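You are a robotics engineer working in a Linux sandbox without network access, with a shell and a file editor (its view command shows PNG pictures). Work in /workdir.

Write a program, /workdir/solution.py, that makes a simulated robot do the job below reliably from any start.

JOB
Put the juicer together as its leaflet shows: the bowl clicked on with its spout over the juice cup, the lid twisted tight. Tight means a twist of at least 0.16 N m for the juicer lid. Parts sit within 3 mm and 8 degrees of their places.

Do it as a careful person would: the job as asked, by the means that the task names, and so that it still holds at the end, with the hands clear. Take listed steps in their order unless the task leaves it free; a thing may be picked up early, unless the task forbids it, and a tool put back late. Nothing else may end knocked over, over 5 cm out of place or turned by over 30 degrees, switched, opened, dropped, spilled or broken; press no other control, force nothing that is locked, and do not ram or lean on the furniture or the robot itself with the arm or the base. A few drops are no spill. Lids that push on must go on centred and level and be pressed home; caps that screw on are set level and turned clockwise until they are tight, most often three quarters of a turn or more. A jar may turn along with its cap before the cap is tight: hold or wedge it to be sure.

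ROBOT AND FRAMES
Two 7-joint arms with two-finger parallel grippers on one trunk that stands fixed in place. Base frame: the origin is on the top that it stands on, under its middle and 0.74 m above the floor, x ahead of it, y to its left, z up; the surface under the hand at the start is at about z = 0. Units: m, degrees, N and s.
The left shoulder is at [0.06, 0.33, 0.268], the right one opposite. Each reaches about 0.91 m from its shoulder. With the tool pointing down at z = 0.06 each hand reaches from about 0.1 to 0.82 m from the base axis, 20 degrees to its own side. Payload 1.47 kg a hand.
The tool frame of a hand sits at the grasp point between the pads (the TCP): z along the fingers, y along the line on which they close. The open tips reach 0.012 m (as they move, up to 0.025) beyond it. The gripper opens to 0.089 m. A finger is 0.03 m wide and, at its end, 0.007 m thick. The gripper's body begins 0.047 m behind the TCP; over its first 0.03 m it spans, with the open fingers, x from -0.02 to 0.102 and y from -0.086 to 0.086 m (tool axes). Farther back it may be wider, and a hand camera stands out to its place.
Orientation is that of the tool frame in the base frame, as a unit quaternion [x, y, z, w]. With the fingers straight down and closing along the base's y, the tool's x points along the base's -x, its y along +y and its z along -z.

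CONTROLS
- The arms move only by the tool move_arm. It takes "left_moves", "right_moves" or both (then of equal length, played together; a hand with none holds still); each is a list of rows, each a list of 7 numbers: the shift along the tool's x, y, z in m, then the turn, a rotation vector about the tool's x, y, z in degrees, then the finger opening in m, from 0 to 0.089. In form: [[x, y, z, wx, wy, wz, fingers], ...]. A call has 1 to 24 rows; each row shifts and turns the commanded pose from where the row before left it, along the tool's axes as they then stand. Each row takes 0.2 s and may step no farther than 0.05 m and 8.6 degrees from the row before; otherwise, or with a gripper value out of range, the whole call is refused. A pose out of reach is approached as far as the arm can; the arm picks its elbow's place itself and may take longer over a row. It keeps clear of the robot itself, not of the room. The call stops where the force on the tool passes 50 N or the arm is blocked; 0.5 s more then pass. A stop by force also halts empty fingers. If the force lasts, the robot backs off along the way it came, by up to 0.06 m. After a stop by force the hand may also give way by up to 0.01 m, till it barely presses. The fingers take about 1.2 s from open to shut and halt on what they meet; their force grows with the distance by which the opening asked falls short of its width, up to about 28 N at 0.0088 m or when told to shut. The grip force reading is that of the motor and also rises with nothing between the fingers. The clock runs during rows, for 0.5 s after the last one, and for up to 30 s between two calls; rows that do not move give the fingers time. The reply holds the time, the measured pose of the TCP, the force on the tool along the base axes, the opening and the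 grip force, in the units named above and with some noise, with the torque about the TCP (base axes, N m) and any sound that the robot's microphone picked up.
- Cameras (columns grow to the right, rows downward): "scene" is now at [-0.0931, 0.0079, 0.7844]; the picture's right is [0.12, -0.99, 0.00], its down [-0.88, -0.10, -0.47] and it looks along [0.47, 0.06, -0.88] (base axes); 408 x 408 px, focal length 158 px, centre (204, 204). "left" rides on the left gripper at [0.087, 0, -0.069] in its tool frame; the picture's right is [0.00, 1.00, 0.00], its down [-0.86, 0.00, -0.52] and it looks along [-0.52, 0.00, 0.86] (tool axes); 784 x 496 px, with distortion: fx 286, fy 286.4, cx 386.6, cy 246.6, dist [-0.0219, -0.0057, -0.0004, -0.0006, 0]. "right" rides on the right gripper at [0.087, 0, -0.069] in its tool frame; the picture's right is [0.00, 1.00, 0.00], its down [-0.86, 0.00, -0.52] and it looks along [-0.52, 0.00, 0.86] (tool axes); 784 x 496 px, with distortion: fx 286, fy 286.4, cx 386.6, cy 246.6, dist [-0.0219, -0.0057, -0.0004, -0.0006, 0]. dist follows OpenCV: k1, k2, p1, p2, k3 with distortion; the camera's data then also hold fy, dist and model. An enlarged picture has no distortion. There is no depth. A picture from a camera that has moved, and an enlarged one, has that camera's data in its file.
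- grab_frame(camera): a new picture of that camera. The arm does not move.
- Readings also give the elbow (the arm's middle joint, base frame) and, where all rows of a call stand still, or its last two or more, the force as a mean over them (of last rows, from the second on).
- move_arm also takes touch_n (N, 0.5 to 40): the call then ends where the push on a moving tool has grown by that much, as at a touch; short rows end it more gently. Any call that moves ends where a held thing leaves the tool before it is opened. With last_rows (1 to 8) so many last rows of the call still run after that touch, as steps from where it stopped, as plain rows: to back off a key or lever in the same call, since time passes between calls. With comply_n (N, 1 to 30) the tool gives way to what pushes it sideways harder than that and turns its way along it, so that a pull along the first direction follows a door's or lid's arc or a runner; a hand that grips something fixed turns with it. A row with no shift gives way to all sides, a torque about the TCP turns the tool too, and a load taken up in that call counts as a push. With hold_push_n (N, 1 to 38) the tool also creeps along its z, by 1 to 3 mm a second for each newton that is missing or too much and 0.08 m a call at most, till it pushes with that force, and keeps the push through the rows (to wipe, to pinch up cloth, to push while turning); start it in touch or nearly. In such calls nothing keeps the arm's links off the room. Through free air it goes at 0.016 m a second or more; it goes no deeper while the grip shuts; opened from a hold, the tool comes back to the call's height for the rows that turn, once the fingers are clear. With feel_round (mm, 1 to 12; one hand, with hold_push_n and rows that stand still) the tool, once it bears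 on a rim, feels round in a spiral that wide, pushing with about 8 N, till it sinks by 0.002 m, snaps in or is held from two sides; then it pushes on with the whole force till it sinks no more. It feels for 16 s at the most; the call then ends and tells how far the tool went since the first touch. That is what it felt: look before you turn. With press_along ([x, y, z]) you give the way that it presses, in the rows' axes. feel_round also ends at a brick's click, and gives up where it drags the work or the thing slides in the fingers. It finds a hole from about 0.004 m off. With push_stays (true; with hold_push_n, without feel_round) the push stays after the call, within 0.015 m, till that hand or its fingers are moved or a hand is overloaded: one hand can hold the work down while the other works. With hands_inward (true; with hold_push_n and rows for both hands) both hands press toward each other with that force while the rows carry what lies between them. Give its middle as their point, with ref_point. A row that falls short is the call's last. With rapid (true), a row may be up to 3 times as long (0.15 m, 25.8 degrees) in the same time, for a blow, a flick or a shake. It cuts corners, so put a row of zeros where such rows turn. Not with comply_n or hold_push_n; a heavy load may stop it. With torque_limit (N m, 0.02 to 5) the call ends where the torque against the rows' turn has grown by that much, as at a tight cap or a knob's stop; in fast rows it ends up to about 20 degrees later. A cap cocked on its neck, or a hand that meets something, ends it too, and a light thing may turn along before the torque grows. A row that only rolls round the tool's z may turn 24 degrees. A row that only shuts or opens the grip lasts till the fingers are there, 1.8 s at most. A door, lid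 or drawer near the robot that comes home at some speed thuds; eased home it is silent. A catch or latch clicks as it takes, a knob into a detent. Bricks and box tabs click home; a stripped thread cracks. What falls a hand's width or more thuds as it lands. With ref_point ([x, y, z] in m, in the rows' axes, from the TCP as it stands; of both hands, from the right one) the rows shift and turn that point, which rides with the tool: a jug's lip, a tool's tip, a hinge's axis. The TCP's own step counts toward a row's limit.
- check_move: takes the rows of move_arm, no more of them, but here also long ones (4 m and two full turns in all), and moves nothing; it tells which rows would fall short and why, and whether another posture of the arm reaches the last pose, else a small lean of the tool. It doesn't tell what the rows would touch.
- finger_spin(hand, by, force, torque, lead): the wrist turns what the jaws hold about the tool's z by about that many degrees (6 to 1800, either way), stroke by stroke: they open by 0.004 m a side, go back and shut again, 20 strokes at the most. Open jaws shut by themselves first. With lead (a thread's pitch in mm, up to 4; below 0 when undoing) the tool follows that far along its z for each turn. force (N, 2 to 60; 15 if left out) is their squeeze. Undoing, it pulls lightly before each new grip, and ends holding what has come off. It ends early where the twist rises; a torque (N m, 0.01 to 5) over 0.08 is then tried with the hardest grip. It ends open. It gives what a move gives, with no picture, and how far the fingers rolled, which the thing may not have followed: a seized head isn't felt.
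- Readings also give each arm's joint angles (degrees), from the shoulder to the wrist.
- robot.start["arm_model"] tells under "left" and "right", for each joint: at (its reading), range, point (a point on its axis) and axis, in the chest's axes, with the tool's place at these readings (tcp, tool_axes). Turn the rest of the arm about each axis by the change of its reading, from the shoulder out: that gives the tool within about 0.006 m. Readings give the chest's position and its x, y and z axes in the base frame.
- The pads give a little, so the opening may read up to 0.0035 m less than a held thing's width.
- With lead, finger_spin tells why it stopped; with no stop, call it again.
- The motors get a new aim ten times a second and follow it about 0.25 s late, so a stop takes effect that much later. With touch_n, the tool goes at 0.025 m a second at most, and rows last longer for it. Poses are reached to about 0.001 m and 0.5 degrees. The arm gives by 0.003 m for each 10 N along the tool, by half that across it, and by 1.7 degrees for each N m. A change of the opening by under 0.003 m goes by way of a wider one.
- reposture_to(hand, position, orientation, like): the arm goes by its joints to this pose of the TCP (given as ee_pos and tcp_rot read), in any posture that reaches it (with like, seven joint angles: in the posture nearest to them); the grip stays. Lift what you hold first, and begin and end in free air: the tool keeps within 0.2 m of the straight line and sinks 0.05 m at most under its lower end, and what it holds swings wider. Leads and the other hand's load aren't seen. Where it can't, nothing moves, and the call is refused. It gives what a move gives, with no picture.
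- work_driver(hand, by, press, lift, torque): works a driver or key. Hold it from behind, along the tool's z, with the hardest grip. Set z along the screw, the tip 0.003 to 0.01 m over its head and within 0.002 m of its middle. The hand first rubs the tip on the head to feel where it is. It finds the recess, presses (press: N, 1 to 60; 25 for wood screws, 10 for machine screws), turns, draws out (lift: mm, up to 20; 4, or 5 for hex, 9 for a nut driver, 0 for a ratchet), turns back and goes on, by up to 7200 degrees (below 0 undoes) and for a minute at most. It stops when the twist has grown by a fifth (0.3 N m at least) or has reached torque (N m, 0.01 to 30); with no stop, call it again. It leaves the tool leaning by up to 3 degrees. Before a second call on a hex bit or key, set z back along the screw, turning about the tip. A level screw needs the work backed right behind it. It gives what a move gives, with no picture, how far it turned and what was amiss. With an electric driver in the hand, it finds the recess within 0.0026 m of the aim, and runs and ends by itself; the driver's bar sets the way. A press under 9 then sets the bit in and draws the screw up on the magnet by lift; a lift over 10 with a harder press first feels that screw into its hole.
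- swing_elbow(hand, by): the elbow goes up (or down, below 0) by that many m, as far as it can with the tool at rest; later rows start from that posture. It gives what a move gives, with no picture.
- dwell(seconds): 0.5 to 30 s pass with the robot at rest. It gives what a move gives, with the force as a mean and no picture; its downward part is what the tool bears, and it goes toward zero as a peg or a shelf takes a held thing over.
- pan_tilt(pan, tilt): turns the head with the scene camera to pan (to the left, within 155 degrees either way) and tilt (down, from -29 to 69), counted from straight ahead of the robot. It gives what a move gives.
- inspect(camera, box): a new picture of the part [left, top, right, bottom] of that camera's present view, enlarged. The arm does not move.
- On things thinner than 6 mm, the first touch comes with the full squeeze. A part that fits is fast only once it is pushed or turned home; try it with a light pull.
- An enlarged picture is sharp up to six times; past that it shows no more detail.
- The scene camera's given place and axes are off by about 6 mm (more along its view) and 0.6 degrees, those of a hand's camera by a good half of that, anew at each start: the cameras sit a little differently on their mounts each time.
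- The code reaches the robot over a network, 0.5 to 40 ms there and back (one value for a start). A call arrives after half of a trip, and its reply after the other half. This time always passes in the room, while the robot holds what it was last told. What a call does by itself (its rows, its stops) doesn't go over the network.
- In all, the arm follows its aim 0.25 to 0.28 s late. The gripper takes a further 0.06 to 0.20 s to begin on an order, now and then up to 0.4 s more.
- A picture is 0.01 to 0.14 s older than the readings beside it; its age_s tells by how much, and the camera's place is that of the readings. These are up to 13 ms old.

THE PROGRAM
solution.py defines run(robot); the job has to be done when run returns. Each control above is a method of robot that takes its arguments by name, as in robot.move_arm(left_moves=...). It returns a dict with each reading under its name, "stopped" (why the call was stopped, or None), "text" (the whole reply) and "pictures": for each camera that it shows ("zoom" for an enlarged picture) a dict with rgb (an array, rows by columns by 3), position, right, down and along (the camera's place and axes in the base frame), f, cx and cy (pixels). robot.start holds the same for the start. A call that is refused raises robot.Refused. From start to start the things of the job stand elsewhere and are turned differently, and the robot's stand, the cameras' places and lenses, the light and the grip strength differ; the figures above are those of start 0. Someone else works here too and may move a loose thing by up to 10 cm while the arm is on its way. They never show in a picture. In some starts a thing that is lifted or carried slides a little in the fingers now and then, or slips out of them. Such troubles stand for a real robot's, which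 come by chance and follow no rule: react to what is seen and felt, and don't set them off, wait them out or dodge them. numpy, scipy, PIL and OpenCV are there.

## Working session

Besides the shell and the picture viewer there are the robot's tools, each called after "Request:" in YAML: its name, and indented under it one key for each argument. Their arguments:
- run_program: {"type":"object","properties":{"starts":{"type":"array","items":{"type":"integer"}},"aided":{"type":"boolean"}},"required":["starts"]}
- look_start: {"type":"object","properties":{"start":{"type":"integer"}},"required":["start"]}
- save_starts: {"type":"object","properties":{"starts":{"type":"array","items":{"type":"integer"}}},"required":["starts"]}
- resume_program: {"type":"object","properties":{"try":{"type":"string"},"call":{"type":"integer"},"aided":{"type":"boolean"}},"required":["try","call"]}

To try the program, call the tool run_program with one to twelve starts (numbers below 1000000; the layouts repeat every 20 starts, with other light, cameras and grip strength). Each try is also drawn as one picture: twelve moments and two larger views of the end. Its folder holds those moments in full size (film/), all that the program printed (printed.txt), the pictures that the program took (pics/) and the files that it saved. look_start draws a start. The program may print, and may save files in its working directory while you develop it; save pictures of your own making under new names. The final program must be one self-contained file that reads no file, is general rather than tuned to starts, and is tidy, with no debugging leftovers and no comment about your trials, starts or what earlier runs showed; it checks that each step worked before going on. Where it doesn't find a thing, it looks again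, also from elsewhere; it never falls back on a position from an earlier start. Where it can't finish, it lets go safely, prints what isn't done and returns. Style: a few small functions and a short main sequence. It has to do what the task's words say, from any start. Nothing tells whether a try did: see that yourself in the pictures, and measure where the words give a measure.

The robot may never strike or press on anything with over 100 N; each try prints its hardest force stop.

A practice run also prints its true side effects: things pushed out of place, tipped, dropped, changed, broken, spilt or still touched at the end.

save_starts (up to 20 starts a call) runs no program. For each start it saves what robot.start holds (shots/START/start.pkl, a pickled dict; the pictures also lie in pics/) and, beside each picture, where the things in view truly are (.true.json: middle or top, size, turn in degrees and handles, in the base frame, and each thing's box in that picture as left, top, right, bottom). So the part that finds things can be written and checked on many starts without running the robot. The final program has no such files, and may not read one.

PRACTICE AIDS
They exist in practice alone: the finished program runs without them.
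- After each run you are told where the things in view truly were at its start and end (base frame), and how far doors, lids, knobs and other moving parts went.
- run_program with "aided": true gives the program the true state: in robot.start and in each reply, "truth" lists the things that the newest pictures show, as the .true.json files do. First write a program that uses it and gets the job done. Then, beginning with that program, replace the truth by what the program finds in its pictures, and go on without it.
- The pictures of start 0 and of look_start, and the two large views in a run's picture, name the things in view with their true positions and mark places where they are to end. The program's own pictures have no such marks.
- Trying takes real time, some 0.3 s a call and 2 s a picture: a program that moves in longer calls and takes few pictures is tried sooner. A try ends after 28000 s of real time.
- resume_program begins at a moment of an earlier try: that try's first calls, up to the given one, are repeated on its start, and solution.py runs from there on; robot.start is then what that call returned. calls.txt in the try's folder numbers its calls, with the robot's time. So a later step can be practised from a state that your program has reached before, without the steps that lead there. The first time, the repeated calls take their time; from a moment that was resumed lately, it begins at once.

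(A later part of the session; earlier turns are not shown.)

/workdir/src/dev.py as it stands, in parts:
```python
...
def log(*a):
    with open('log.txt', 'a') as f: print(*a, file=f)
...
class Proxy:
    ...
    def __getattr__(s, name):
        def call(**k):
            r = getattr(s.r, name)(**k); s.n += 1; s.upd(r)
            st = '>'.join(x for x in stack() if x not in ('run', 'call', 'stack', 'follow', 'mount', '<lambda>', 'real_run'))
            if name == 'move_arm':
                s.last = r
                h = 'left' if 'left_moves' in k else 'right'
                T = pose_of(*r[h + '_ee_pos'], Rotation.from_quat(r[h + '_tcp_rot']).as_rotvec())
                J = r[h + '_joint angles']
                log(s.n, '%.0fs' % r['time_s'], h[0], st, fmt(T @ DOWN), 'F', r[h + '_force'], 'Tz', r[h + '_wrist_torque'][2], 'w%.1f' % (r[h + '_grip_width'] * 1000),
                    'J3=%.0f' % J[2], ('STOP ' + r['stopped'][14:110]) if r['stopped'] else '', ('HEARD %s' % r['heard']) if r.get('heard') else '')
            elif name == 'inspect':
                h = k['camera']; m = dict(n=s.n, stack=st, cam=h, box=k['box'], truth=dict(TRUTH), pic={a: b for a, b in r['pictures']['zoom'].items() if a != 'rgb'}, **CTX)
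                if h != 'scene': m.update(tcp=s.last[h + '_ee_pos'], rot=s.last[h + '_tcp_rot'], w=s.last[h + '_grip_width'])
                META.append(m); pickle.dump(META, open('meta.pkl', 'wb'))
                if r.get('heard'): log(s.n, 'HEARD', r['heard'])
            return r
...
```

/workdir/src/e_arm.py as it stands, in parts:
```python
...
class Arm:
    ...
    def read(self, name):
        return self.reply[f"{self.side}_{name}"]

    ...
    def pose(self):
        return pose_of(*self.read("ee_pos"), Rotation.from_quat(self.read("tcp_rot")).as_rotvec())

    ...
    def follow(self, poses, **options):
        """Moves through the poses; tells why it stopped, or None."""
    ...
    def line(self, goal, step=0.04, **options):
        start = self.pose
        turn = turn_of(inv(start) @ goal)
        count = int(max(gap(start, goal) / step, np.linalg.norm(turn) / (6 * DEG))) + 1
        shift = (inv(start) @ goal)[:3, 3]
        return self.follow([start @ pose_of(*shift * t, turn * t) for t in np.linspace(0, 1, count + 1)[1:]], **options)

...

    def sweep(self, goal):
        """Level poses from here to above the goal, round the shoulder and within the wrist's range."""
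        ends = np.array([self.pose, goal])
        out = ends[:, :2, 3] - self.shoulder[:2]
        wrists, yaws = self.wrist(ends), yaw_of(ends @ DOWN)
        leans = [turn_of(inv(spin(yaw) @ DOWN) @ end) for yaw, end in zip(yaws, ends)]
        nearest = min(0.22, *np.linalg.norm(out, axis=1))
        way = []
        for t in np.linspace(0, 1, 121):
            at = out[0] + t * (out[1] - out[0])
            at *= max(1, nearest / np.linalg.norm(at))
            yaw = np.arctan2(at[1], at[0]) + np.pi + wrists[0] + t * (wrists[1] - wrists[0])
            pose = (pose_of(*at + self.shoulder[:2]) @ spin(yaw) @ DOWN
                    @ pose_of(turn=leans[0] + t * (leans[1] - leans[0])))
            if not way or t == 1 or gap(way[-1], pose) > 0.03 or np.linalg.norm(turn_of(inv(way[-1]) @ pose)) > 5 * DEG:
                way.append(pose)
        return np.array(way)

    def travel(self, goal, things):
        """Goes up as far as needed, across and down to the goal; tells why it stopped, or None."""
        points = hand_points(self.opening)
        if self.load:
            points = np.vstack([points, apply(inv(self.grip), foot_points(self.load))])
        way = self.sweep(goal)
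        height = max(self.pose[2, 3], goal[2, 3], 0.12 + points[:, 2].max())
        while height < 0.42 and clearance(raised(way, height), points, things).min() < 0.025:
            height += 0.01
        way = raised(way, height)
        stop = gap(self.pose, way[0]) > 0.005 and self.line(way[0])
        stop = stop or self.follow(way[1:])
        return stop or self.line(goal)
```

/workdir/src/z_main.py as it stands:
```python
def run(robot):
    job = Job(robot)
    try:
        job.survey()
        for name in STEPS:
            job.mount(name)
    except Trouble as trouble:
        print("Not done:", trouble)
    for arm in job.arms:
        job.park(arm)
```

View /workdir/runs/012_start1/film.png

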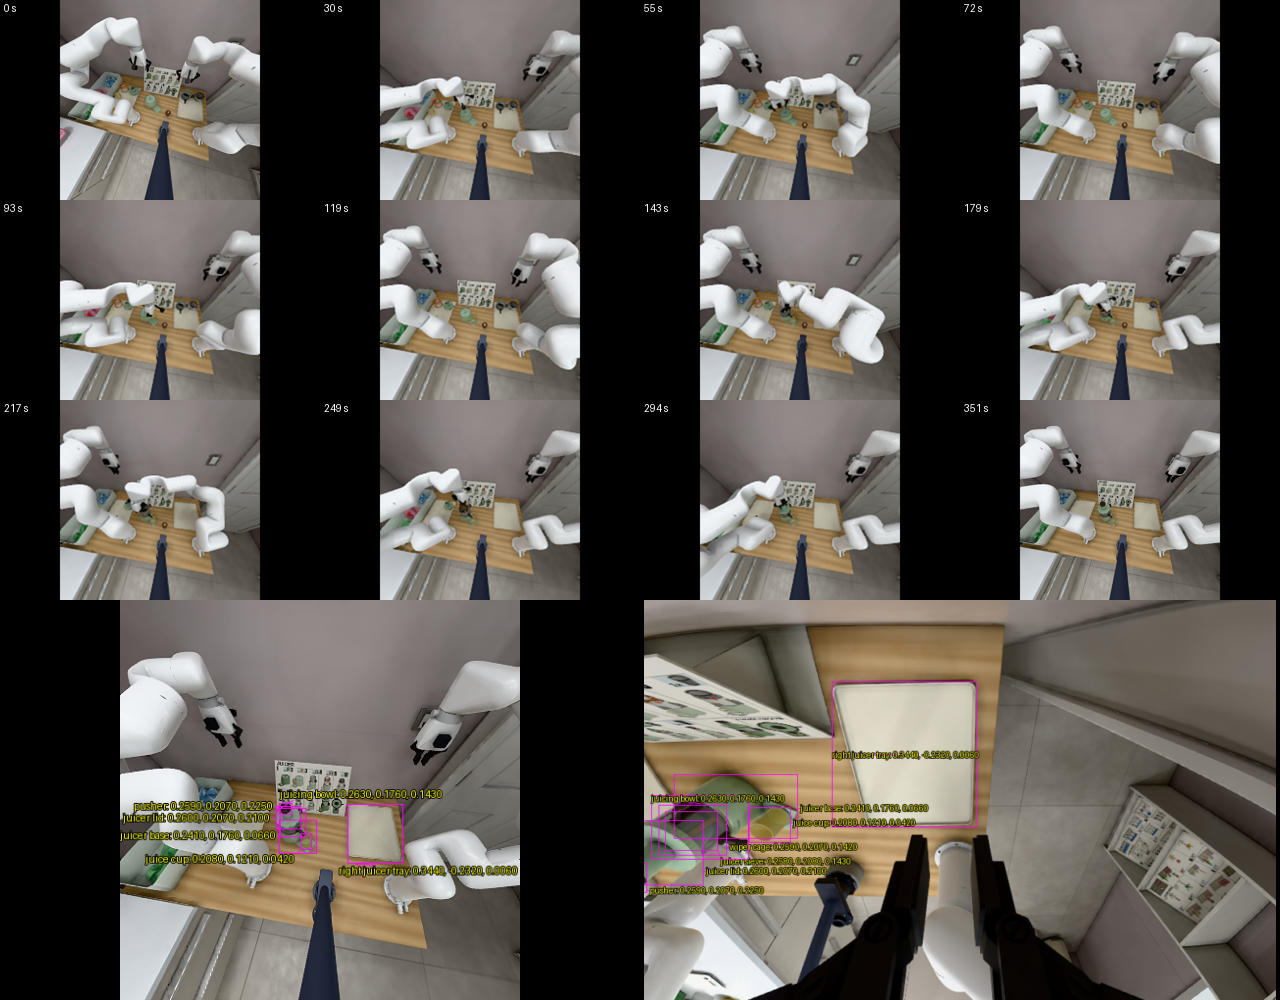

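```bash
cd /workdir && grep -E "^[0-9]+ [0-9]+s r" runs/012_start1/log.txt | awk '{print $1,$4,$5,$6,$7,$8,$(NF)}' | grep -v settle | head -70 | cut -c1-100 | paste - - | column -t | cut -c1-200
```

```text
bash: column: command not found
```

```bash
cd /workdir && grep -E "^[0-9]+ [0-9]+s r" runs/012_start1/log.txt | grep -v settle | sed -E 's/ F \[.*J3/ J3/; s/STOP.*//' | cut -c1-90 | head -60
```

```text
2 2s r survey>line (385.1 -77.6 420.4 y0 t0.0) J3=-5  
6 15s r survey>park>travel (443.8 -270.6 419.8 y-144 t0.1) J3=-6  
7 17s r survey>park>travel (459.9 -320.6 419.5 y180 t0.2) J3=-7  
8 18s r survey>park>travel>line (459.9 -319.1 420.7 y-180 t0.1) J3=-7  
29 49s r survey>travel (239.5 170.5 421.1 y149 t0.1) J3=39  
30 51s r survey>travel>line (241.9 170.9 300.9 y150 t0.1) J3=38  
32 54s r survey>travel (240.5 233.8 300.9 y-145 t0.2) J3=44  
33 55s r survey>travel>line (244.2 231.9 208.1 y-145 t0.2) J3=42  
35 56s r survey>travel>line (244.7 230.0 300.6 y-145 t0.1) J3=43  
36 59s r survey>travel (220.4 196.3 299.7 y-76 t0.0) J3=58  
37 60s r survey>travel>line (221.0 196.3 301.0 y-75 t0.0) J3=58  
39 63s r survey>travel (263.7 236.2 300.8 y-10 t0.2) J3=62  
40 64s r survey>travel>line (266.4 235.3 210.6 y-10 t0.1) J3=62  
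42 66s r pick>use>park>travel>line (266.7 234.5 401.7 y-11 t0.2) J3=52  
43 72s r pick>use>park>travel (428.4 -231.3 417.3 y-151 t0.3) J3=29  
44 73s r pick>use>park>travel (460.4 -319.7 422.7 y-180 t0.1) J3=26  
45 74s r pick>use>park>travel>line (460.3 -320.8 420.3 y180 t0.3) J3=26  
80 119s r pick>travel (402.1 -197.9 418.9 y131 t0.1) J3=37  
81 121s r pick>travel>line (406.5 -201.9 163.3 y131 t0.1) J3=50  
84 122s r pick>line (402.4 -197.6 127.3 y131 t0.1) J3=54  
85 124s r pick>line (402.4 -198.4 88.2 y131 t0.1) J3=59  
89 128s r pick>fingers (402.6 -199.4 89.1 y131 t0.1) J3=59  
90 129s r pick>line (403.2 -198.7 120.2 y131 t0.0) J3=56  
91 130s r lower>travel>line (401.3 -197.3 354.1 y131 t0.1) J3=39  
92 134s r lower>travel (267.4 153.2 355.0 y-171 t0.4) J3=108  
93 135s r lower>travel>line (267.4 154.2 235.8 y-171 t0.4) J3=110  
97 138s r lower>line (267.8 158.4 224.3 y-171 t0.1) J3=111  
102 142s r lower>line (267.3 157.6 193.3 y-171 t0.2) J3=113  
105 144s r lower>line (266.7 157.8 185.4 y-172 t0.4) J3=113 
106 145s r release>fingers (265.5 159.0 186.2 y-172 t0.4) J3=113  
107 146s r release>fingers (265.5 159.0 186.2 y-172 t0.4) J3=113  
108 148s r release>line (266.0 160.2 251.5 y-172 t0.4) J3=109  
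110 149s r pick>use>park>travel>line (265.4 159.8 420.1 y-172 t0.3) J3=110  
111 154s r pick>use>park>travel (460.7 -320.3 419.9 y-180 t0.1) J3=125  
112 154s r pick>use>park>travel>line (460.6 -318.9 420.3 y-180 t0.2) J3=125  
147 192s r pick>travel (436.6 -264.0 421.0 y-169 t0.2) J3=128  
148 194s r pick>travel>line (438.0 -264.1 155.7 y-169 t0.2) J3=107  
151 195s r pick>line (436.9 -265.1 118.5 y-169 t0.5) J3=101  
152 196s r pick>line (435.8 -263.5 98.9 y-169 t0.1) J3=98  
155 199s r pick>fingers (437.2 -264.3 98.6 y-169 t0.3) J3=98  
156 200s r pick>line (436.1 -264.5 127.5 y-169 t0.3) J3=102  
157 202s r lower>travel>line (435.4 -263.9 309.3 y-169 t0.3) J3=123  
158 206s r lower>travel (221.2 218.9 309.9 y-106 t0.3) J3=77  
159 207s r lower>travel>line (219.6 216.7 299.4 y-106 t0.3) J3=77  
164 210s r lower>line (220.8 218.0 287.0 y-106 t0.1) J3=78  
169 216s r lower>line (220.6 217.9 218.1 y-106 t0.2) J3=76  
174 220s r lower>line (219.9 218.0 210.1 y-106 t0.2) J3=76 
175 220s r release>fingers (220.2 217.7 210.4 y-106 t0.0) J3=76  
176 222s r release>fingers (220.3 217.7 210.3 y-106 t0.0) J3=76  
177 223s r release>line (217.9 217.5 258.3 y-106 t0.0) J3=77  
179 225s r pick>use>park>travel>line (220.8 219.1 417.9 y-106 t0.3) J3=69  
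180 229s r pick>use>park>travel (460.2 -321.6 419.1 y-180 t0.3) J3=125  
181 229s r pick>use>park>travel>line (459.7 -319.0 420.5 y180 t0.3) J3=125  
```

```bash
cd /workdir && python - <<'EOF'
import re
p='src/e_arm.py'; s=open(p).read()
s=s.replace('''        stop = stop or self.follow(way[1:])
        return stop or self.line(goal)
''','''        stop = stop or self.follow(way[1:])
        self.lift_elbow()
        return stop or self.line(goal)
''')
s=s.replace('''    def sweep(self, goal):''','''    def lift_elbow(self):
        """Swings the elbow back up where it has drifted off to the side."""
        out, elbow = self.pose[:2, 3] - self.shoulder[:2], self.read("elbow") - self.shoulder
        if abs(out[0] * elbow[1] - out[1] * elbow[0]) > 0.08 * np.linalg.norm(out):
            self.reply = self.robot.swing_elbow(hand=self.side, by=0.3)

    def sweep(self, goal):''')
open(p,'w').write(s)
p='src/dev.py'; s=open(p).read()
s=s.replace("if name == 'move_arm':","if name in ('move_arm', 'swing_elbow'):").replace("h = 'left' if 'left_moves' in k else 'right'","h = k.get('hand') or ('left' if 'left_moves' in k else 'right')")
s=s.replace("'J3=%.0f' % J[2],","'J', *np.round(J).astype(int), 'Ez%.2f' % r[h + '_elbow'][2],")
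open(p,'w').write(s)
EOF
cat > build_aided.sh <<'EOF'
cat src/a_geom.py src/b_parts.py src/c_vision.py src/e_arm.py src/f_job.py src/z_main.py src/dev.py src/aided.py > solution.py
EOF
bash build_aided.sh
```

```text
(no output)
```

Request:
run_program:
  starts: [2,3,4,5,6,7]
  aided: true

```text
start 2: the program ran to its end; ended at 181 s after 146 calls; force stops 0; side effects: none; picture: runs/013_start2/film.png
truly, at the start (base frame, m): juicer base middle [0.315, 0.224, 0.066], turned 123.0 degrees; wiper cage middle [0.406, 0.594, 0.042], turned -17.0 degrees; juicer sieve middle [0.272, -0.3, 0.043], turned -91.0 degrees; auger middle [0.437, -0.142, 0.043], turned 87.0 degrees; pusher middle [0.301, 0.402, 0.042], turned 17.0 degrees; juice cup middle [0.244, 0.545, 0.037], turned 152.0 degrees; juicing bowl middle [0.257, -0.136, 0.047], turned 166.0 degrees; juicer lid middle [0.453, 0.45, 0.041], turned -90.0 degrees; juicer leaflet middle [0.546, 0.15, 0.133], turned -90.0 degrees; right juicer tray middle [0.358, -0.215, 0.006], turned -90.0 degrees; left juicer tray middle [0.358, 0.515, 0.006], turned -90.0 degrees
truly, at the end (base frame, m): juicer base middle [0.315, 0.224, 0.066], turned 123.0 degrees; wiper cage middle [0.366, 0.446, 0.05], turned 13.0 degrees; juicer sieve middle [0.272, -0.3, 0.043], turned -91.0 degrees; auger middle [0.437, -0.142, 0.043], turned 87.0 degrees; pusher middle [0.301, 0.402, 0.042], turned 17.0 degrees; juice cup middle [0.368, 0.259, 0.042], turned 114.0 degrees; juicing bowl middle [0.293, 0.234, 0.143], turned 124.0 degrees; juicer lid middle [0.453, 0.45, 0.041], turned -90.0 degrees; left juicer tray middle [0.358, 0.515, 0.006], turned -90.0 degrees; right juicer tray middle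 [0.358, -0.215, 0.006], turned -90.0 degrees
Not done: wiper cage fell over

start 3: the program ran to its end; ended at 201 s after 168 calls; force stops 0; side effects: jc wiper is still touched; picture: runs/013_start3/film.png
truly, at the start (base frame, m): juicer base middle [0.293, 0.168, 0.066], turned -153.0 degrees; wiper cage middle [0.455, 0.528, 0.042], turned -92.0 degrees; juicer sieve middle [0.481, -0.365, 0.043], turned 144.0 degrees; auger middle [0.287, -0.423, 0.039], turned 135.0 degrees; pusher middle [0.268, 0.383, 0.042], turned 41.0 degrees; juice cup middle [0.324, 0.491, 0.037], turned 58.0 degrees; juicing bowl middle [0.321, -0.175, 0.047], turned 112.0 degrees; juicer lid middle [0.445, 0.399, 0.041], turned -92.0 degrees; juicer leaflet middle [0.546, 0.1, 0.133], turned -90.0 degrees; right juicer tray middle [0.358, -0.265, 0.006], turned -90.0 degrees; left juicer tray middle [0.352, 0.467, 0.006], turned -92.0 degrees
truly, at the end (base frame, m): juicer base middle [0.293, 0.168, 0.066], turned -153.0 degrees; wiper cage middle [0.459, 0.525, 0.366], turned -111.0 degrees; juicer sieve middle [0.481, -0.365, 0.043], turned 144.0 degrees; auger middle [0.287, -0.423, 0.039], turned 135.0 degrees; pusher middle [0.268, 0.383, 0.042], turned 41.0 degrees; juice cup middle [0.263, 0.225, 0.042], turned 133.0 degrees; juicing bowl middle [0.281, 0.147, 0.143], turned -152.0 degrees; juicer lid middle [0.445, 0.399, 0.041], turned -92.0 degrees; left juicer tray middle [0.352, 0.467, 0.006], turned -92.0 degrees; right juicer tray middle [0.358, -0.265, 0.006], turned -90.0 degrees
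Not done: the wiper cage does not go into its place

start 4: the program ran to its end; ended at 68 s after 45 calls; force stops 0; side effects: none; picture: runs/013_start4/film.png
truly, at the start (base frame, m): juicer base middle [0.307, 0.217, 0.066], turned -104.0 degrees; wiper cage middle [0.467, 0.528, 0.042], turned -90.0 degrees; juicer sieve middle [0.441, -0.284, 0.043], turned -95.0 degrees; auger middle [0.295, -0.354, 0.043], turned 15.0 degrees; pusher middle [0.556, 0.559, 0.038], turned -174.0 degrees; juice cup middle [0.353, 0.389, 0.037], turned -127.0 degrees; juicing bowl middle [0.23, -0.004, 0.043], turned -141.0 degrees; juicer lid middle [0.462, 0.398, 0.041], turned -90.0 degrees; juicer leaflet middle [0.546, 0.1, 0.133], turned -90.0 degrees; left juicer tray middle [0.367, 0.463, 0.006], turned -90.0 degrees
truly, at the end (base frame, m): juicer base middle [0.307, 0.217, 0.066], turned -104.0 degrees; wiper cage middle [0.467, 0.528, 0.042], turned -90.0 degrees; juicer sieve middle [0.441, -0.284, 0.043], turned -95.0 degrees; auger middle [0.295, -0.354, 0.043], turned 15.0 degrees; pusher middle [0.556, 0.559, 0.038], turned -174.0 degrees; juice cup middle [0.353, 0.389, 0.037], turned -127.0 degrees; juicing bowl middle [0.23, -0.004, 0.043], turned -141.0 degrees; juicer lid middle [0.462, 0.398, 0.041], turned -90.0 degrees; juicer leaflet middle [0.546, 0.1, 0.133], turned -90.0 degrees; left juicer tray middle [0.367, 0.463, 0.006], turned -90.0 degrees
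llow(way[1:])
                   ~~~~~~~~~~~^^^^^^^^^
  File "solution.py", line 269, in follow
    self.reply = self.robot.move_arm(**{f"{self.side}_moves": rows}, **options)
                 ~~~~~~~~~~~~~~~~~~~^^^^^^^^^^^^^^^^^^^^^^^^^^^^^^^^^^^^^^^^^^^
  File "solution.py", line 558, in call
    r = getattr(s.r, name)(**k); s.n += 1; s.upd(r)
           ~~~~~~~~~~~~^^
Refused: row 1 steps farther than a row can; nothing moved

start 5: the program ran to its end; ended at 71 s after 48 calls; force stops 0; side effects: none; picture: runs/013_start5/film.png
truly, at the start (base frame, m): juicer base middle [0.294, 0.204, 0.066], turned -116.0 degrees; wiper cage middle [0.408, 0.548, 0.042], turned -23.0 degrees; juicer sieve middle [0.498, -0.208, 0.043], turned -46.0 degrees; auger middle [0.327, -0.303, 0.043], turned -45.0 degrees; pusher middle [0.276, 0.513, 0.042], turned -21.0 degrees; juice cup middle [0.245, 0.382, 0.037], turned 120.0 degrees; juicing bowl middle [0.292, -0.082, 0.045], turned -30.0 degrees; juicer lid middle [0.453, 0.4, 0.041], turned -90.0 degrees; pink t-shirt middle [0.245, 0.746, 0.034], its own corners (two of the hem, then the upper outer ends) [[0.281, 0.686, 0.006], [0.26, 0.727, 0.005], [0.295, 0.823, 0.009], [0.154, 0.703, 0.005]], the middle of its top edge [0.201, 0.821, 0.013], 24% lying open; laundry basket middle [0.253, 0.735, 0.055], turned -90.0 degrees; juicer leaflet middle [0.546, 0.1, 0.133], turned -90.0 degrees; green face cloth middle [0.071, 0.727, 0.018], its own corners [[0.039, 0.77, 0.005], [-0.017, 0.711, 0.005], [0.098, 0.629, 0.009], [0.163, 0.804, 0.005]], 42% lying open; blue striped towel middle [0.462, 0.741, 0.029], its own corners [[0.472, 0.794, 0.005], [0.425, 0.659, 0.005], [0.479, 0.704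, 0.047], [0.537, 0.841, 0.014]], 21% lying open; left juicer tray middle [0.358, 0.465, 0.006], turned -90.0 degrees; right juicer tray middle [0.369, -0.268, 0.006], turned -89.0 degrees
truly, at the end (base frame, m): juicer base middle [0.294, 0.204, 0.066], turned -116.0 degrees; wiper cage middle [0.408, 0.548, 0.042], turned -23.0 degrees; juicer sieve middle [0.498, -0.208, 0.043], turned -46.0 degrees; auger middle [0.327, -0.303, 0.043], turned -45.0 degrees; pusher middle [0.276, 0.513, 0.042], turned -21.0 degrees; juice cup middle [0.245, 0.382, 0.037], turned 120.0 degrees; juicing bowl middle [0.292, -0.082, 0.045], turned -30.0 degrees; juicer lid middle [0.453, 0.4, 0.041], turned -90.0 degrees; juicer leaflet middle [0.546, 0.1, 0.133], turned -90.0 degrees; left juicer tray middle [0.358, 0.465, 0.006], turned -90.0 degrees
llow(way[1:])
                   ~~~~~~~~~~~^^^^^^^^^
  File "solution.py", line 269, in follow
    self.reply = self.robot.move_arm(**{f"{self.side}_moves": rows}, **options)
                 ~~~~~~~~~~~~~~~~~~~^^^^^^^^^^^^^^^^^^^^^^^^^^^^^^^^^^^^^^^^^^^
  File "solution.py", line 558, in call
    r = getattr(s.r, name)(**k); s.n += 1; s.upd(r)
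           ~~~~~~~~~~~~^^
Refused: row 1 steps farther than a row can; nothing moved

start 6: the program ran to its end; ended at 335 s after 297 calls; force stops 12, the hardest at 70 N; side effects: none; picture: runs/013_start6/film.png
truly, at the start (base frame, m): juicer base middle [0.25, 0.025, 0.066], turned -118.0 degrees; wiper cage middle [0.458, 0.5, 0.042], turned -90.0 degrees; juicer sieve middle [0.461, -0.4, 0.043], turned -83.0 degrees; auger middle [0.17, -0.148, 0.039], turned -14.0 degrees; pusher middle [0.563, 0.466, 0.038], turned -20.0 degrees; juice cup middle [0.381, 0.392, 0.037], turned 38.0 degrees; juicing bowl middle [0.247, -0.337, 0.047], turned -119.0 degrees; juicer lid middle [0.325, 0.239, 0.037], turned -142.0 degrees; right juicer tray middle [0.353, -0.337, 0.006], turned -83.0 degrees; juicer leaflet middle [0.55, 0.065, 0.133], turned -90.0 degrees
truly, at the end (base frame, m): juicer base middle [0.25, 0.025, 0.066], turned -118.0 degrees; wiper cage middle [0.283, 0.007, 0.142], turned -168.0 degrees; juicer sieve middle [0.283, 0.007, 0.143], turned -19.0 degrees; auger middle [0.281, 0.007, 0.143], turned -44.0 degrees; pusher middle [0.563, 0.466, 0.038], turned -20.0 degrees; juice cup middle [0.194, 0.056, 0.042], turned -162.0 degrees; juicing bowl middle [0.252, 0.003, 0.143], turned -119.0 degrees; juicer lid middle [0.282, 0.007, 0.21], turned 133.0 degrees; right juicer tray middle [0.353, -0.337, 0.006], turned -83.0 degrees; left juicer tray middle [0.358, 0.435, 0.006], turned -90.0 degrees; blue striped towel middle [0.462, 0.691, 0.029], its own corners [[0.472, 0.744, 0.005], [0.425, 0.61, 0.005], [0.479, 0.654, 0.047], [0.537, 0.791, 0.014]], 21% lying open
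Not done: the pusher could not be picked up

start 7: the program ran to its end; ended at 286 s after 237 calls; force stops 12, the hardest at 73 N; side effects: none; picture: runs/013_start7/film.png
truly, at the start (base frame, m): juicer base middle [0.191, 0.107, 0.066], turned 49.0 degrees; wiper cage middle [0.426, 0.499, 0.042], turned -13.0 degrees; juicer sieve middle [0.32, -0.427, 0.043], turned -67.0 degrees; auger middle [0.541, -0.304, 0.039], turned 115.0 degrees; pusher middle [0.24, 0.447, 0.042], turned -105.0 degrees; juice cup middle [0.267, 0.346, 0.037], turned -104.0 degrees; juicing bowl middle [0.293, -0.25, 0.047], turned -165.0 degrees; juicer lid middle [0.408, 0.351, 0.041], turned -90.0 degrees; juicer leaflet middle [0.496, 0.05, 0.133], turned -90.0 degrees; right juicer tray middle [0.351, -0.33, 0.006], turned -95.0 degrees; left juicer tray middle [0.313, 0.415, 0.006], turned -90.0 degrees
truly, at the end (base frame, m): juicer base middle [0.191, 0.107, 0.066], turned 49.0 degrees; wiper cage middle [0.163, 0.131, 0.142], turned -106.0 degrees; juicer sieve middle [0.159, 0.131, 0.146], turned 23.0 degrees; auger middle [0.541, -0.304, 0.039], turned 115.0 degrees; pusher middle [0.24, 0.447, 0.042], turned -105.0 degrees; juice cup middle [0.239, 0.065, 0.042], turned -136.0 degrees; juicing bowl middle [0.194, 0.129, 0.143], turned 47.0 degrees; juicer lid middle [0.408, 0.351, 0.041], turned -90.0 degrees; right juicer tray middle [0.35, -0.33, 0.006], turned -95.0 degrees; left juicer tray middle [0.313, 0.415, 0.006], turned -90.0 degrees; blue striped towel middle [0.412, 0.691, 0.029], its own corners [[0.422, 0.744, 0.005], [0.375, 0.61, 0.005], [0.429, 0.654, 0.047], [0.487, 0.791, 0.014]], 21% lying open
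Not done: the auger could not be picked up
```

```bash
cd /workdir; cat > ev.sh <<'EOF'
for d in "$@"; do echo "== $d"; grep -E "MOVED|SLID|LOST|VERIFY|HEARD|STOP|^Refused|Error" $d/log.txt | grep -v "as much as was asked" | sed -E 's/ base T.*//; s/ F \[/ F[/; s/STOP +[0-9]* \((left|right) hand\)://' | cut -c1-190 | head -${N:-14}; done
EOF
bash ev.sh runs/013_start{2,3,6,7}
```

```text
== runs/013_start2
  VERIFY juice cup (368.3 258.6 9.0 y123 t0.0) T(368.0 259.0 9 y114 t0)
  INHAND juicing bowl (285.0 204.0 152.7 y123 t0.5) T(281.9 205.5 152 y124 t0) d [-3.1  1.5 -0.7] SLID
  VERIFY juicing bowl (284.4 204.1 100.0 y123 t0.0) T(283.9 205.5 100 y124 t0)
141 177s l lower>travel (372.5 627.2 306.2 y-138 t0.4) F[1.1, -0.8, 1.8] Tz 0.02 w0.2 J -19 -10 -23 114 -4 75 2 Ez0.56  the held thing left the tool; the commanded pose is now the measured o
  LOST wiper cage T(366.0 446.0 2 y13 t169)
== runs/013_start3
  VERIFY juice cup (264.2 224.6 9.0 y-153 t0.0) T(263.0 225.0 9 y133 t0)
  VERIFY juicing bowl (309.6 135.5 100.0 y-153 t0.0) T(308.4 134.9 100 y-152 t0)
== runs/013_start6
  VERIFY juice cup (193.9 54.8 9.0 y-118 t0.0) T(194.0 56.0 9 y-162 t0)
  VERIFY juicing bowl (282.2 7.9 100.0 y-118 t0.0) T(281.5 7.8 100 y-119 t0)
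  INHAND wiper cage (282.4 7.9 204.4 y-168 t0.3) T(283.0 9.0 200 y-165 t2) d [ 0.6  1.1 -4.4] SLID
  VERIFY wiper cage (282.2 7.9 104.0 y-118 t0.0) T(282.0 7.0 104 y-168 t0)
  INHAND juicer sieve (282.4 7.2 205.4 y-18 t0.2) T(282.0 9.0 200 y-18 t1) d [-0.4  1.8 -5.4] SLID
  VERIFY juicer sieve (282.2 7.9 104.0 y-118 t0.0) T(283.0 7.0 104 y-19 t0)
  VERIFY auger (282.2 7.9 104.0 y-118 t0.0) T(281.0 7.0 104 y-44 t0)
  VERIFY juicer lid (282.2 7.9 173.0 y-118 t0.0) T(282.0 7.0 173 y133 t0)
260 309s l pick>travel (544.8 437.3 304.4 y-166 t2.6) F[-1.1, 0.4, -0.8] Tz 0.0 w71.4 J 6 1 -18 104 0 73 2 Ez0.56  the force on the tool passed its limit at 61 N (the readings are from after
263 310s l pick>line (545.9 438.1 295.1 y-165 t2.6) F[-0.1, 0.0, -0.2] Tz 0.01 w71.4 J 6 2 -18 105 1 71 2 Ez0.56  the force on the tool passed its limit at 50 N (the readings are from after 
266 313s l pick>travel (547.9 438.3 354.6 y-165 t3.8) F[-0.3, -0.2, -0.6] Tz 0.01 w71.4 J 5 1 -18 96 0 79 2 Ez0.56  the force on the tool passed its limit at 57 N (the readings are from afte
269 314s l pick>line (548.2 440.5 345.4 y-165 t4.1) F[0.0, 0.2, 0.0] Tz -0.02 w71.4 J 5 1 -18 98 0 77 2 Ez0.56  the force on the tool passed its limit at 50 N (the readings are from after th
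272 317s l pick>travel (549.2 441.7 392.5 y-165 t4.8) F[0.5, 0.0, -1.4] Tz -0.01 w71.4 J 5 2 -18 89 1 84 2 Ez0.56  the force on the tool passed its limit at 68 N (the readings are from after
275 318s l pick>line (548.4 443.8 382.1 y-164 t4.4) F[-0.4, 0.0, 0.1] Tz -0.01 w71.4 J 4 2 -18 90 1 83 2 Ez0.56  the force on the tool passed its limit at 50 N (the readings are from after t
== runs/013_start7
  VERIFY juice cup (238.9 65.3 9.0 y49 t0.0) T(239.0 66.0 9 y-136 t0)
98 139s r lower>travel (309.4 -173.3 244.2 y159 t0.3) F[-0.7, -0.3, -0.3] Tz -0.02 w0.2 J 23 -36 8 146 5 70 49 Ez0.53  the held thing left the tool; the commanded pose is now the measured on
  LOST juicing bowl T(311.8 -268.1 4 y-150 t1)
  INHAND juicing bowl (162.4 130.6 150.1 y49 t0.2) T(163.2 128.5 149 y47 t1) d [ 0.7 -2.1 -1.1] SLID
  VERIFY juicing bowl (163.5 130.9 100.0 y49 t0.0) T(164.2 131.5 100 y47 t0)
  VERIFY wiper cage (163.5 130.9 104.0 y49 t0.0) T(164.0 131.0 104 y-106 t0)
  INHAND juicer sieve (163.7 129.8 205.1 y24 t0.5) T(162.0 130.0 201 y21 t1) d [-1.7  0.2 -4.1] SLID
  VERIFY juicer sieve (163.5 130.9 104.0 y49 t0.0) T(159.0 131.0 101 y23 t5)
200 259s r pick>travel (495.8 -253.5 293.3 y-167 t3.0) F[0.4, -0.2, -0.6] Tz -0.02 w39.8 J 21 -9 -10 117 -3 70 -1 Ez0.56  the force on the tool passed its limit at 57 N (the readings are fro
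203 260s r pick>line (499.6 -253.3 284.4 y-168 t5.0) F[-1.0, 0.6, 0.1] Tz 0.0 w39.8 J 21 -10 -10 120 -3 66 0 Ez0.56  the force on the tool passed its limit at 51 N (the readings are from aft
206 263s r pick>travel (501.8 -255.3 340.4 y-166 t7.1) F[-1.3, 0.2, -1.5] Tz -0.01 w39.8 J 21 -12 -9 112 -5 72 -1 Ez0.57  the force on the tool passed its limit at 58 N (the readings are fro
209 264s r pick>line (505.4 -255.2 329.1 y-167 t8.3) F[0.2, 0.7, -0.1] Tz 0.01 w39.8 J 20 -12 -9 115 -4 69 0 Ez0.56  the force on the tool passed its limit at 50 N (the readings are from aft
212 267s r pick>travel (505.0 -257.3 387.7 y-167 t8.5) F[-0.3, 0.6, 0.3] Tz 0.03 w39.8 J 20 -12 -8 105 -4 78 -1 Ez0.57  the force on the tool passed its limit at 57 N (the readings are from 
215 268s r pick>line (509.4 -262.6 353.0 y-168 t10.7) F[0.1, -0.3, -1.2] Tz 0.05 w39.8 J 19 -13 -8 113 -4 70 0 Ez0.56  the force on the tool passed its limit at 50 N (the readings are from a
```

```bash
cd /workdir && sh() { sed -E 's/ base T.*//; s/ F \[[^]]*\] Tz [-0-9.]*//; s/STOP +[0-9]* \((left|right) hand\)://' | cut -c1-170; }; grep -B14 -A3 "LOST" runs/013_start2/log.txt | sh;  grep -B7 -A1 "LOST" runs/013_start7/log.txt | sh; tail -32 runs/013_start3/log.txt | head -22| sh; grep -B4 Traceback runs/013_start4/log.txt | sh; grep elbow runs/013_start3/log.txt | head -3 | sh
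```

```text
  VERIFY juicing bowl (284.4 204.1 100.0 y123 t0.0) T(283.9 205.5 100 y124 t0)
128 160s r pick>use>park>travel>line (236.0 208.6 420.0 y-97 t0.5) w22.1 J 60 28 21 48 -10 106 -7 Ez0.50  
129 164s r pick>use>park>travel (457.6 -319.3 421.4 y180 t0.1) w22.1 J 16 -13 -12 98 -3 94 4 Ez0.57  
130 165s r pick>use>park>travel>line (460.8 -320.4 420.4 y180 t0.0) w22.1 J 16 -13 -12 98 -3 94 4 Ez0.57  
131 167s l pick>travel (373.5 627.7 420.1 y-137 t0.1) w29.8 J -18 -7 -23 92 -3 94 2 Ez0.56  
132 169s l pick>travel>line (375.2 626.6 156.9 y-137 t0.1) w29.8 J -19 -2 -24 131 -1 50 0 Ez0.56  
  LOCATE wiper cage T(406.0 594.0 4 y-17 t0) 
135 170s l pick>line (373.7 629.1 115.7 y-137 t0.3) w29.8 J -19 3 -24 134 2 44 -2 Ez0.56  
136 171s l pick>line (375.0 626.4 95.8 y-137 t0.1) w29.8 J -19 5 -24 135 4 40 -3 Ez0.55  
137 172s l pick>settle>line (375.0 627.7 96.7 y-137 t0.1) w29.8 J -19 5 -24 135 4 40 -3 Ez0.56  
138 173s l pick>fingers (375.1 627.6 96.6 y-137 t0.4) w6.0 J -19 6 -24 135 3 41 -3 Ez0.55  
139 174s l pick>line (375.5 627.9 126.7 y-137 t0.4) w6.0 J -19 2 -24 133 1 46 -1 Ez0.56  
140 176s l lower>travel>line (371.1 628.9 305.9 y-137 t0.1) w0.2 J -19 -10 -23 114 -4 75 3 Ez0.56  
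141 177s l lower>travel (372.5 627.2 306.2 y-138 t0.4) w0.2 J -19 -10 -23 114 -4 75 2 Ez0.56  the held thing left the tool; the commanded pose is now the measured one 
  LOST wiper cage T(366.0 446.0 2 y13 t169)
144 178s l park>travel>line (372.5 627.2 417.3 y-137 t0.3) w0.2 J -18 -8 -23 93 -3 93 2 Ez0.57  
145 180s l park>travel (459.3 480.9 421.1 y-180 t0.5) w0.2 J -7 -7 -12 93 -2 94 -19 Ez0.56  
146 181s l park>travel>line (460.6 480.8 420.4 y180 t0.3) w0.2 J -7 -7 -12 93 -1 94 -19 Ez0.57  
92 131s r pick>settle>line (367.5 -254.7 88.5 y105 t0.2) w29.9 J 4 -15 10 159 5 36 85 Ez0.57  
93 132s r pick>settle>line (366.2 -255.0 88.3 y105 t0.3) w29.9 J 4 -15 10 158 5 37 86 Ez0.56  
94 132s r pick>settle>line (366.2 -254.3 88.4 y105 t0.3) w29.9 J 4 -15 10 159 4 37 86 Ez0.56  
95 134s r pick>fingers (366.5 -254.7 88.3 y105 t0.1) w4.8 J 4 -15 10 159 4 37 86 Ez0.56  
96 135s r pick>line (365.0 -254.0 118.8 y105 t0.2) w4.8 J 4 -21 10 157 5 44 85 Ez0.56  
97 136s r lower>travel>line (366.8 -252.8 246.2 y105 t0.2) w4.8 J 4 -32 9 143 5 69 85 Ez0.55  
98 139s r lower>travel (309.4 -173.3 244.2 y159 t0.3) w0.2 J 23 -36 8 146 5 70 49 Ez0.53  the held thing left the tool; the commanded pose is now the measured one HEARD t
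  LOST juicing bowl T(311.8 -268.1 4 y-150 t1)
101 141s r pick>travel (355.8 -243.3 244.5 y120 t0.3) w30.0 J 8 -33 7 144 4 69 73 Ez0.54  
137 176s l lower>settle>line (276.2 105.2 297.5 y132 t0.3) w6.2 J 50 -33 -3 135 -2 78 -1 Ez0.54  
138 177s l lower>line (276.2 105.1 284.0 y132 t0.5) w6.2 J 50 -33 -3 138 -2 75 -1 Ez0.54  
  INHAND wiper cage (309.9 134.9 192.3 y-158 t0.2) T(310.0 135.0 192 y-159 t0) d [ 0.1  0.1 -0.3] 
140 178s l lower>settle>line (276.1 106.2 283.8 y132 t0.6) w6.2 J 50 -34 -3 138 -2 75 0 Ez0.54  
141 178s l lower>settle>line (276.1 106.1 283.9 y132 t0.6) w6.2 J 50 -34 -3 138 -2 75 0 Ez0.54  
142 179s l lower>settle>line (276.4 104.6 285.2 y132 t0.2) w6.2 J 50 -33 -3 137 -2 75 0 Ez0.54  
143 180s l lower>line (276.4 104.8 274.6 y132 t0.2) w6.2 J 50 -33 -3 139 -2 74 -1 Ez0.54  the force on the tool changed by as much as was asked; the commanded pose now li
144 181s l lower>travel>line (276.1 105.2 306.4 y132 t0.2) w6.2 J 49 -33 -2 134 -2 79 -1 Ez0.54  
145 182s l lower>travel (276.7 104.3 307.4 y132 t0.6) w6.2 J 49 -33 -2 134 -1 79 -1 Ez0.54  
146 183s l lower>travel>line (277.3 106.3 297.1 y132 t0.4) w6.2 J 49 -33 -3 135 -1 78 -1 Ez0.55  
  INHAND wiper cage (309.5 137.0 205.2 y-158 t0.6) T(311.0 137.0 205 y-159 t1) d [ 1.5  0.  -0.2] 
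148 183s l lower>settle>line (275.9 105.2 296.8 y132 t0.6) w6.2 J 49 -34 -2 136 -1 77 -1 Ez0.54  
149 184s l lower>line (275.8 106.0 284.7 y132 t0.5) w6.2 J 49 -34 -2 138 -1 75 0 Ez0.54  
  INHAND wiper cage (309.2 136.1 193.0 y-158 t0.2) T(310.0 136.0 193 y-159 t1) d [ 0.8 -0.1 -0. ] 
151 185s l lower>settle>line (276.2 104.8 285.1 y132 t0.4) w6.2 J 49 -33 -2 138 -1 75 -1 Ez0.54  
152 186s l lower>settle>line (276.6 105.9 284.1 y132 t0.6) w6.2 J 49 -33 -3 138 -1 75 -1 Ez0.54  
153 186s l lower>settle>line (275.8 104.4 285.5 y132 t0.4) w6.2 J 49 -33 -2 137 -1 75 -1 Ez0.54  
154 188s l lower>line (275.6 103.9 273.4 y132 t0.3) w6.2 J 49 -33 -2 139 -1 73 -1 Ez0.54  the force on the tool changed by as much as was asked; the commanded pose now li
155 189s l lower>travel>line (275.4 103.0 306.8 y132 t0.4) w6.2 J 49 -33 -2 134 -1 79 -1 Ez0.54  
156 190s l lower>travel (277.3 105.7 306.3 y132 t0.4) w6.2 J 48 -33 -2 134 -1 79 -1 Ez0.54  
157 190s l lower>travel>line (276.4 105.0 297.3 y132 t0.3) w6.2 J 48 -33 -2 135 -1 78 -1 Ez0.54  
  INHAND wiper cage (309.9 135.7 205.8 y-158 t0.5) T(311.0 135.0 205 y-160 t2) d [ 1.1 -0.7 -0.8] 
39 62s r survey>travel>line (302.9 203.4 299.9 y-83 t0.3) w88.7 J 41 26 34 75 -14 83 -23 Ez0.51  
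41 65s r survey>travel (349.0 236.5 299.2 y-17 t0.1) w88.7 J 43 41 40 54 -25 92 -89 Ez0.46  
42 66s r survey>travel>line (352.7 236.2 212.1 y-18 t0.1) w88.7 J 38 41 40 70 -25 78 -86 Ez0.46  
44 68s r pick>use>park>travel>line (351.9 235.5 349.7 y-18 t0.3) w88.7 J 56 52 34 22 -28 109 -94 Ez0.42  
Traceback (most recent call last):
15 26s l survey>travel>lift_elbow (283.0 164.9 419.9 y42 t0.1) w88.6 J 43 -35 -4 116 -2 99 -98 Ez0.54  
26 41s l survey>travel>lift_elbow (334.7 120.2 298.2 y-118 t0.2) w88.6 J 30 -26 6 130 3 76 97 Ez0.55  
50 80s l pick>travel>lift_elbow (321.8 489.0 418.7 y-152 t0.2) w78.2 J -8 -31 -15 113 -8 98 6 Ez0.54  
```

```bash
cd /workdir && cat > solution.py <<'EOF'
import numpy as np
def run(robot):
    f=open('log.txt','w')
    def mv(rows,**k):
        r=robot.move_arm(left_moves=[list(map(float,x))+[0,0,0,0.05] for x in rows],**k); return np.array(r['left_ee_pos'])*1000
    p0=mv([[0,0,0]]*3); cmd=np.zeros(3)
    def series(tag,seq,**k):
        nonlocal cmd
        out=[]
        for rows in seq:
            p=mv(rows,**k); cmd=cmd+np.sum(rows,0)*[-1000,1000,-1000]; out.append(p-p0-cmd)
        out=np.array(out); print(tag,file=f)
        for i in range(3): print('  ','xyz'[i],' '.join('%5.1f'%v for v in out[:,i]),file=f)
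    series('zero',[[[0,0,0]]]*8)
    series('+0.3y',[[[0,0.0003,0]]]*14)
    series('+1y',[[[0,0.001,0]]]*14)
    series('alt1y',[[[0,0.001,0]],[[0,-0.001,0]]]*7)
    series('down5',[[[0,0,0.005]]]*14)
    series('up5 still',[[[0,0,-0.005],[0,0,0],[0,0,0],[0,0,0]]]*14)
    series('down5 touch',[[[0,0,0.005]]]*14,touch_n=5)
    series('zero',[[[0,0,0]]]*8)
    series('big',[[[0,0,-0.04]]*3,[[0,0,0]],[[0,0,0]],[[0,0,0.04]]*3,[[0,0,0]],[[0,0,0]]]*2)
    f.close()
EOF
```

```text
(no output)
```

Request:
run_program:
  starts: [0]
  aided: true

```text
start 0: the program ran to its end; ended at 96 s after 113 calls; force stops 0; side effects: none; picture: runs/014_start0/film.png
truly, at the start (base frame, m): juicer base middle [0.271, -0.068, 0.066], turned -114.0 degrees; wiper cage middle [0.26, 0.393, 0.042], turned 152.0 degrees; juicer sieve middle [0.412, -0.4, 0.043], turned -85.0 degrees; auger middle [0.219, -0.237, 0.043], turned 93.0 degrees; pusher middle [0.202, 0.509, 0.042], turned 73.0 degrees; juice cup middle [0.282, 0.111, 0.033], turned 53.0 degrees; juicing bowl middle [0.378, -0.281, 0.047], turned -85.0 degrees; juicer lid middle [0.403, 0.35, 0.041], turned -90.0 degrees; juicer leaflet middle [0.496, 0.05, 0.133], turned -90.0 degrees; right juicer tray middle [0.306, -0.333, 0.006], turned -85.0 degrees
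truly, at the end (base frame, m): juicer base middle [0.271, -0.068, 0.066], turned -114.0 degrees; wiper cage middle [0.26, 0.393, 0.042], turned 152.0 degrees; juicer sieve middle [0.412, -0.4, 0.043], turned -85.0 degrees; auger middle [0.219, -0.237, 0.043], turned 93.0 degrees; pusher middle [0.202, 0.509, 0.042], turned 73.0 degrees; juice cup middle [0.282, 0.111, 0.033], turned 53.0 degrees; juicing bowl middle [0.378, -0.281, 0.047], turned -85.0 degrees; juicer lid middle [0.403, 0.35, 0.041], turned -90.0 degrees; juicer leaflet middle [0.496, 0.05, 0.133], turned -90.0 degrees; right juicer tray middle [0.306, -0.333, 0.006], turned -85.0 degrees; left juicer tray middle [0.308, 0.415, 0.006], turned -90.0 degrees
```

```bash
cd /workdir && cat runs/014_start0/log.txt
```

```text
zero
   x   0.0   0.0   0.0   0.0   0.0   0.0   0.0   0.0
   y   0.0   0.0   0.0   0.0   0.0   0.0   0.0   0.0
   z   0.0   0.0   0.0   0.0   0.0   0.0   0.0   0.0
+0.3y
   x   0.0   0.0   0.1   0.0   0.0  -0.3  -0.4  -0.1  -0.3  -0.2  -0.2   0.7   0.8  -0.6
   y  -0.3  -0.6   0.2   0.1  -0.3   0.3  -0.1   0.5  -0.6  -0.9  -1.2  -0.5  -0.8  -0.4
   z   0.0   0.0  -1.1  -0.1   0.0   0.2   0.1   0.1  -0.4  -0.3  -0.3  -0.1   0.0   0.1
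+1y
   x  -0.3   0.5   0.3   0.4   0.4  -0.3  -0.4  -0.4   0.4   0.4   0.1   0.1   0.0   0.0
   y  -0.1   0.3   0.2   0.3  -0.8  -0.1   0.2  -0.9  -0.7  -0.1   0.3   0.4  -0.7  -0.6
   z   0.1   0.0  -0.1  -0.3  -0.3   0.9   0.8   0.8   0.6   0.0   0.3   0.0  -0.1   0.0
alt1y
   x  -0.4  -0.4   0.6   0.8   0.8   0.8   0.6  -0.3   0.6   0.5   0.5   0.7   0.7   0.6
   y  -0.8  -1.0  -0.7  -0.5  -0.7  -0.4  -0.9  -0.8  -0.6   0.3  -0.7  -0.8  -0.8  -0.9
   z   0.0  -0.1   0.0  -0.3  -0.3  -0.4  -0.4   0.5   0.3   0.3   0.2  -0.5   0.4   0.2
down5
   x   0.9  -0.1   0.0   0.1  -0.2   0.0   0.4   0.3   0.4  -0.2   0.6  -0.6  -1.2  -0.4
   y  -0.2  -0.2  -0.6  -0.3   0.4   0.0  -0.4  -0.3  -0.5  -0.1  -0.2  -0.4  -0.1   0.6
   z   0.0  -0.1   0.7   0.0   0.3  -0.1  -0.1  -0.3   0.3  -0.7   0.2   0.3  -0.3  -1.1
up5 still
   x   0.4   0.6   0.4   0.1  -0.1  -0.1  -0.2   0.0   0.6   0.4   0.5   0.2   0.4  -0.5
   y   0.1   0.1  -0.6  -0.5  -0.3  -0.1  -0.2  -0.3   0.2  -0.6  -0.5  -0.3  -0.2   0.0
   z  -0.2  -0.2  -0.2  -0.3   0.1   0.1  -0.3  -0.5   0.0   0.7   0.9   0.2   0.1  -0.2
down5 touch
   x   0.0  -0.2   0.6   0.7  -0.6  -0.4  -0.5  -0.7   0.0  -0.3   0.2  -0.9   0.5   0.7
   y  -0.4  -0.2   0.1   0.3  -0.3  -0.2  -0.2   0.2  -0.4  -0.6  -0.6   0.1  -0.8  -1.1
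   z   0.2   0.0  -0.4  -0.7   0.1  -0.7  -0.4  -0.8   0.2  -0.1  -0.5  -0.3  -0.5   0.0
zero
   x   0.6   0.6   0.6   0.6   0.6   0.6   0.6   0.6
   y  -1.1  -1.1  -1.1  -1.1  -1.1  -1.1  -1.1  -1.1
   z   0.1   0.1   0.1   0.1   0.1   0.1   0.1   0.1
big
   x   0.3   0.4   0.4   3.2   2.9   2.9   3.2   3.3   3.3   0.9   0.4   0.4
   y  -0.8  -1.0  -1.0   1.0   1.2   1.1   1.1   1.5   1.5  -0.1  -0.1  -0.1
   z  -1.2  -0.9  -1.0   1.8   1.5   1.5   0.8   0.9   0.9   2.3   1.9   1.9
```

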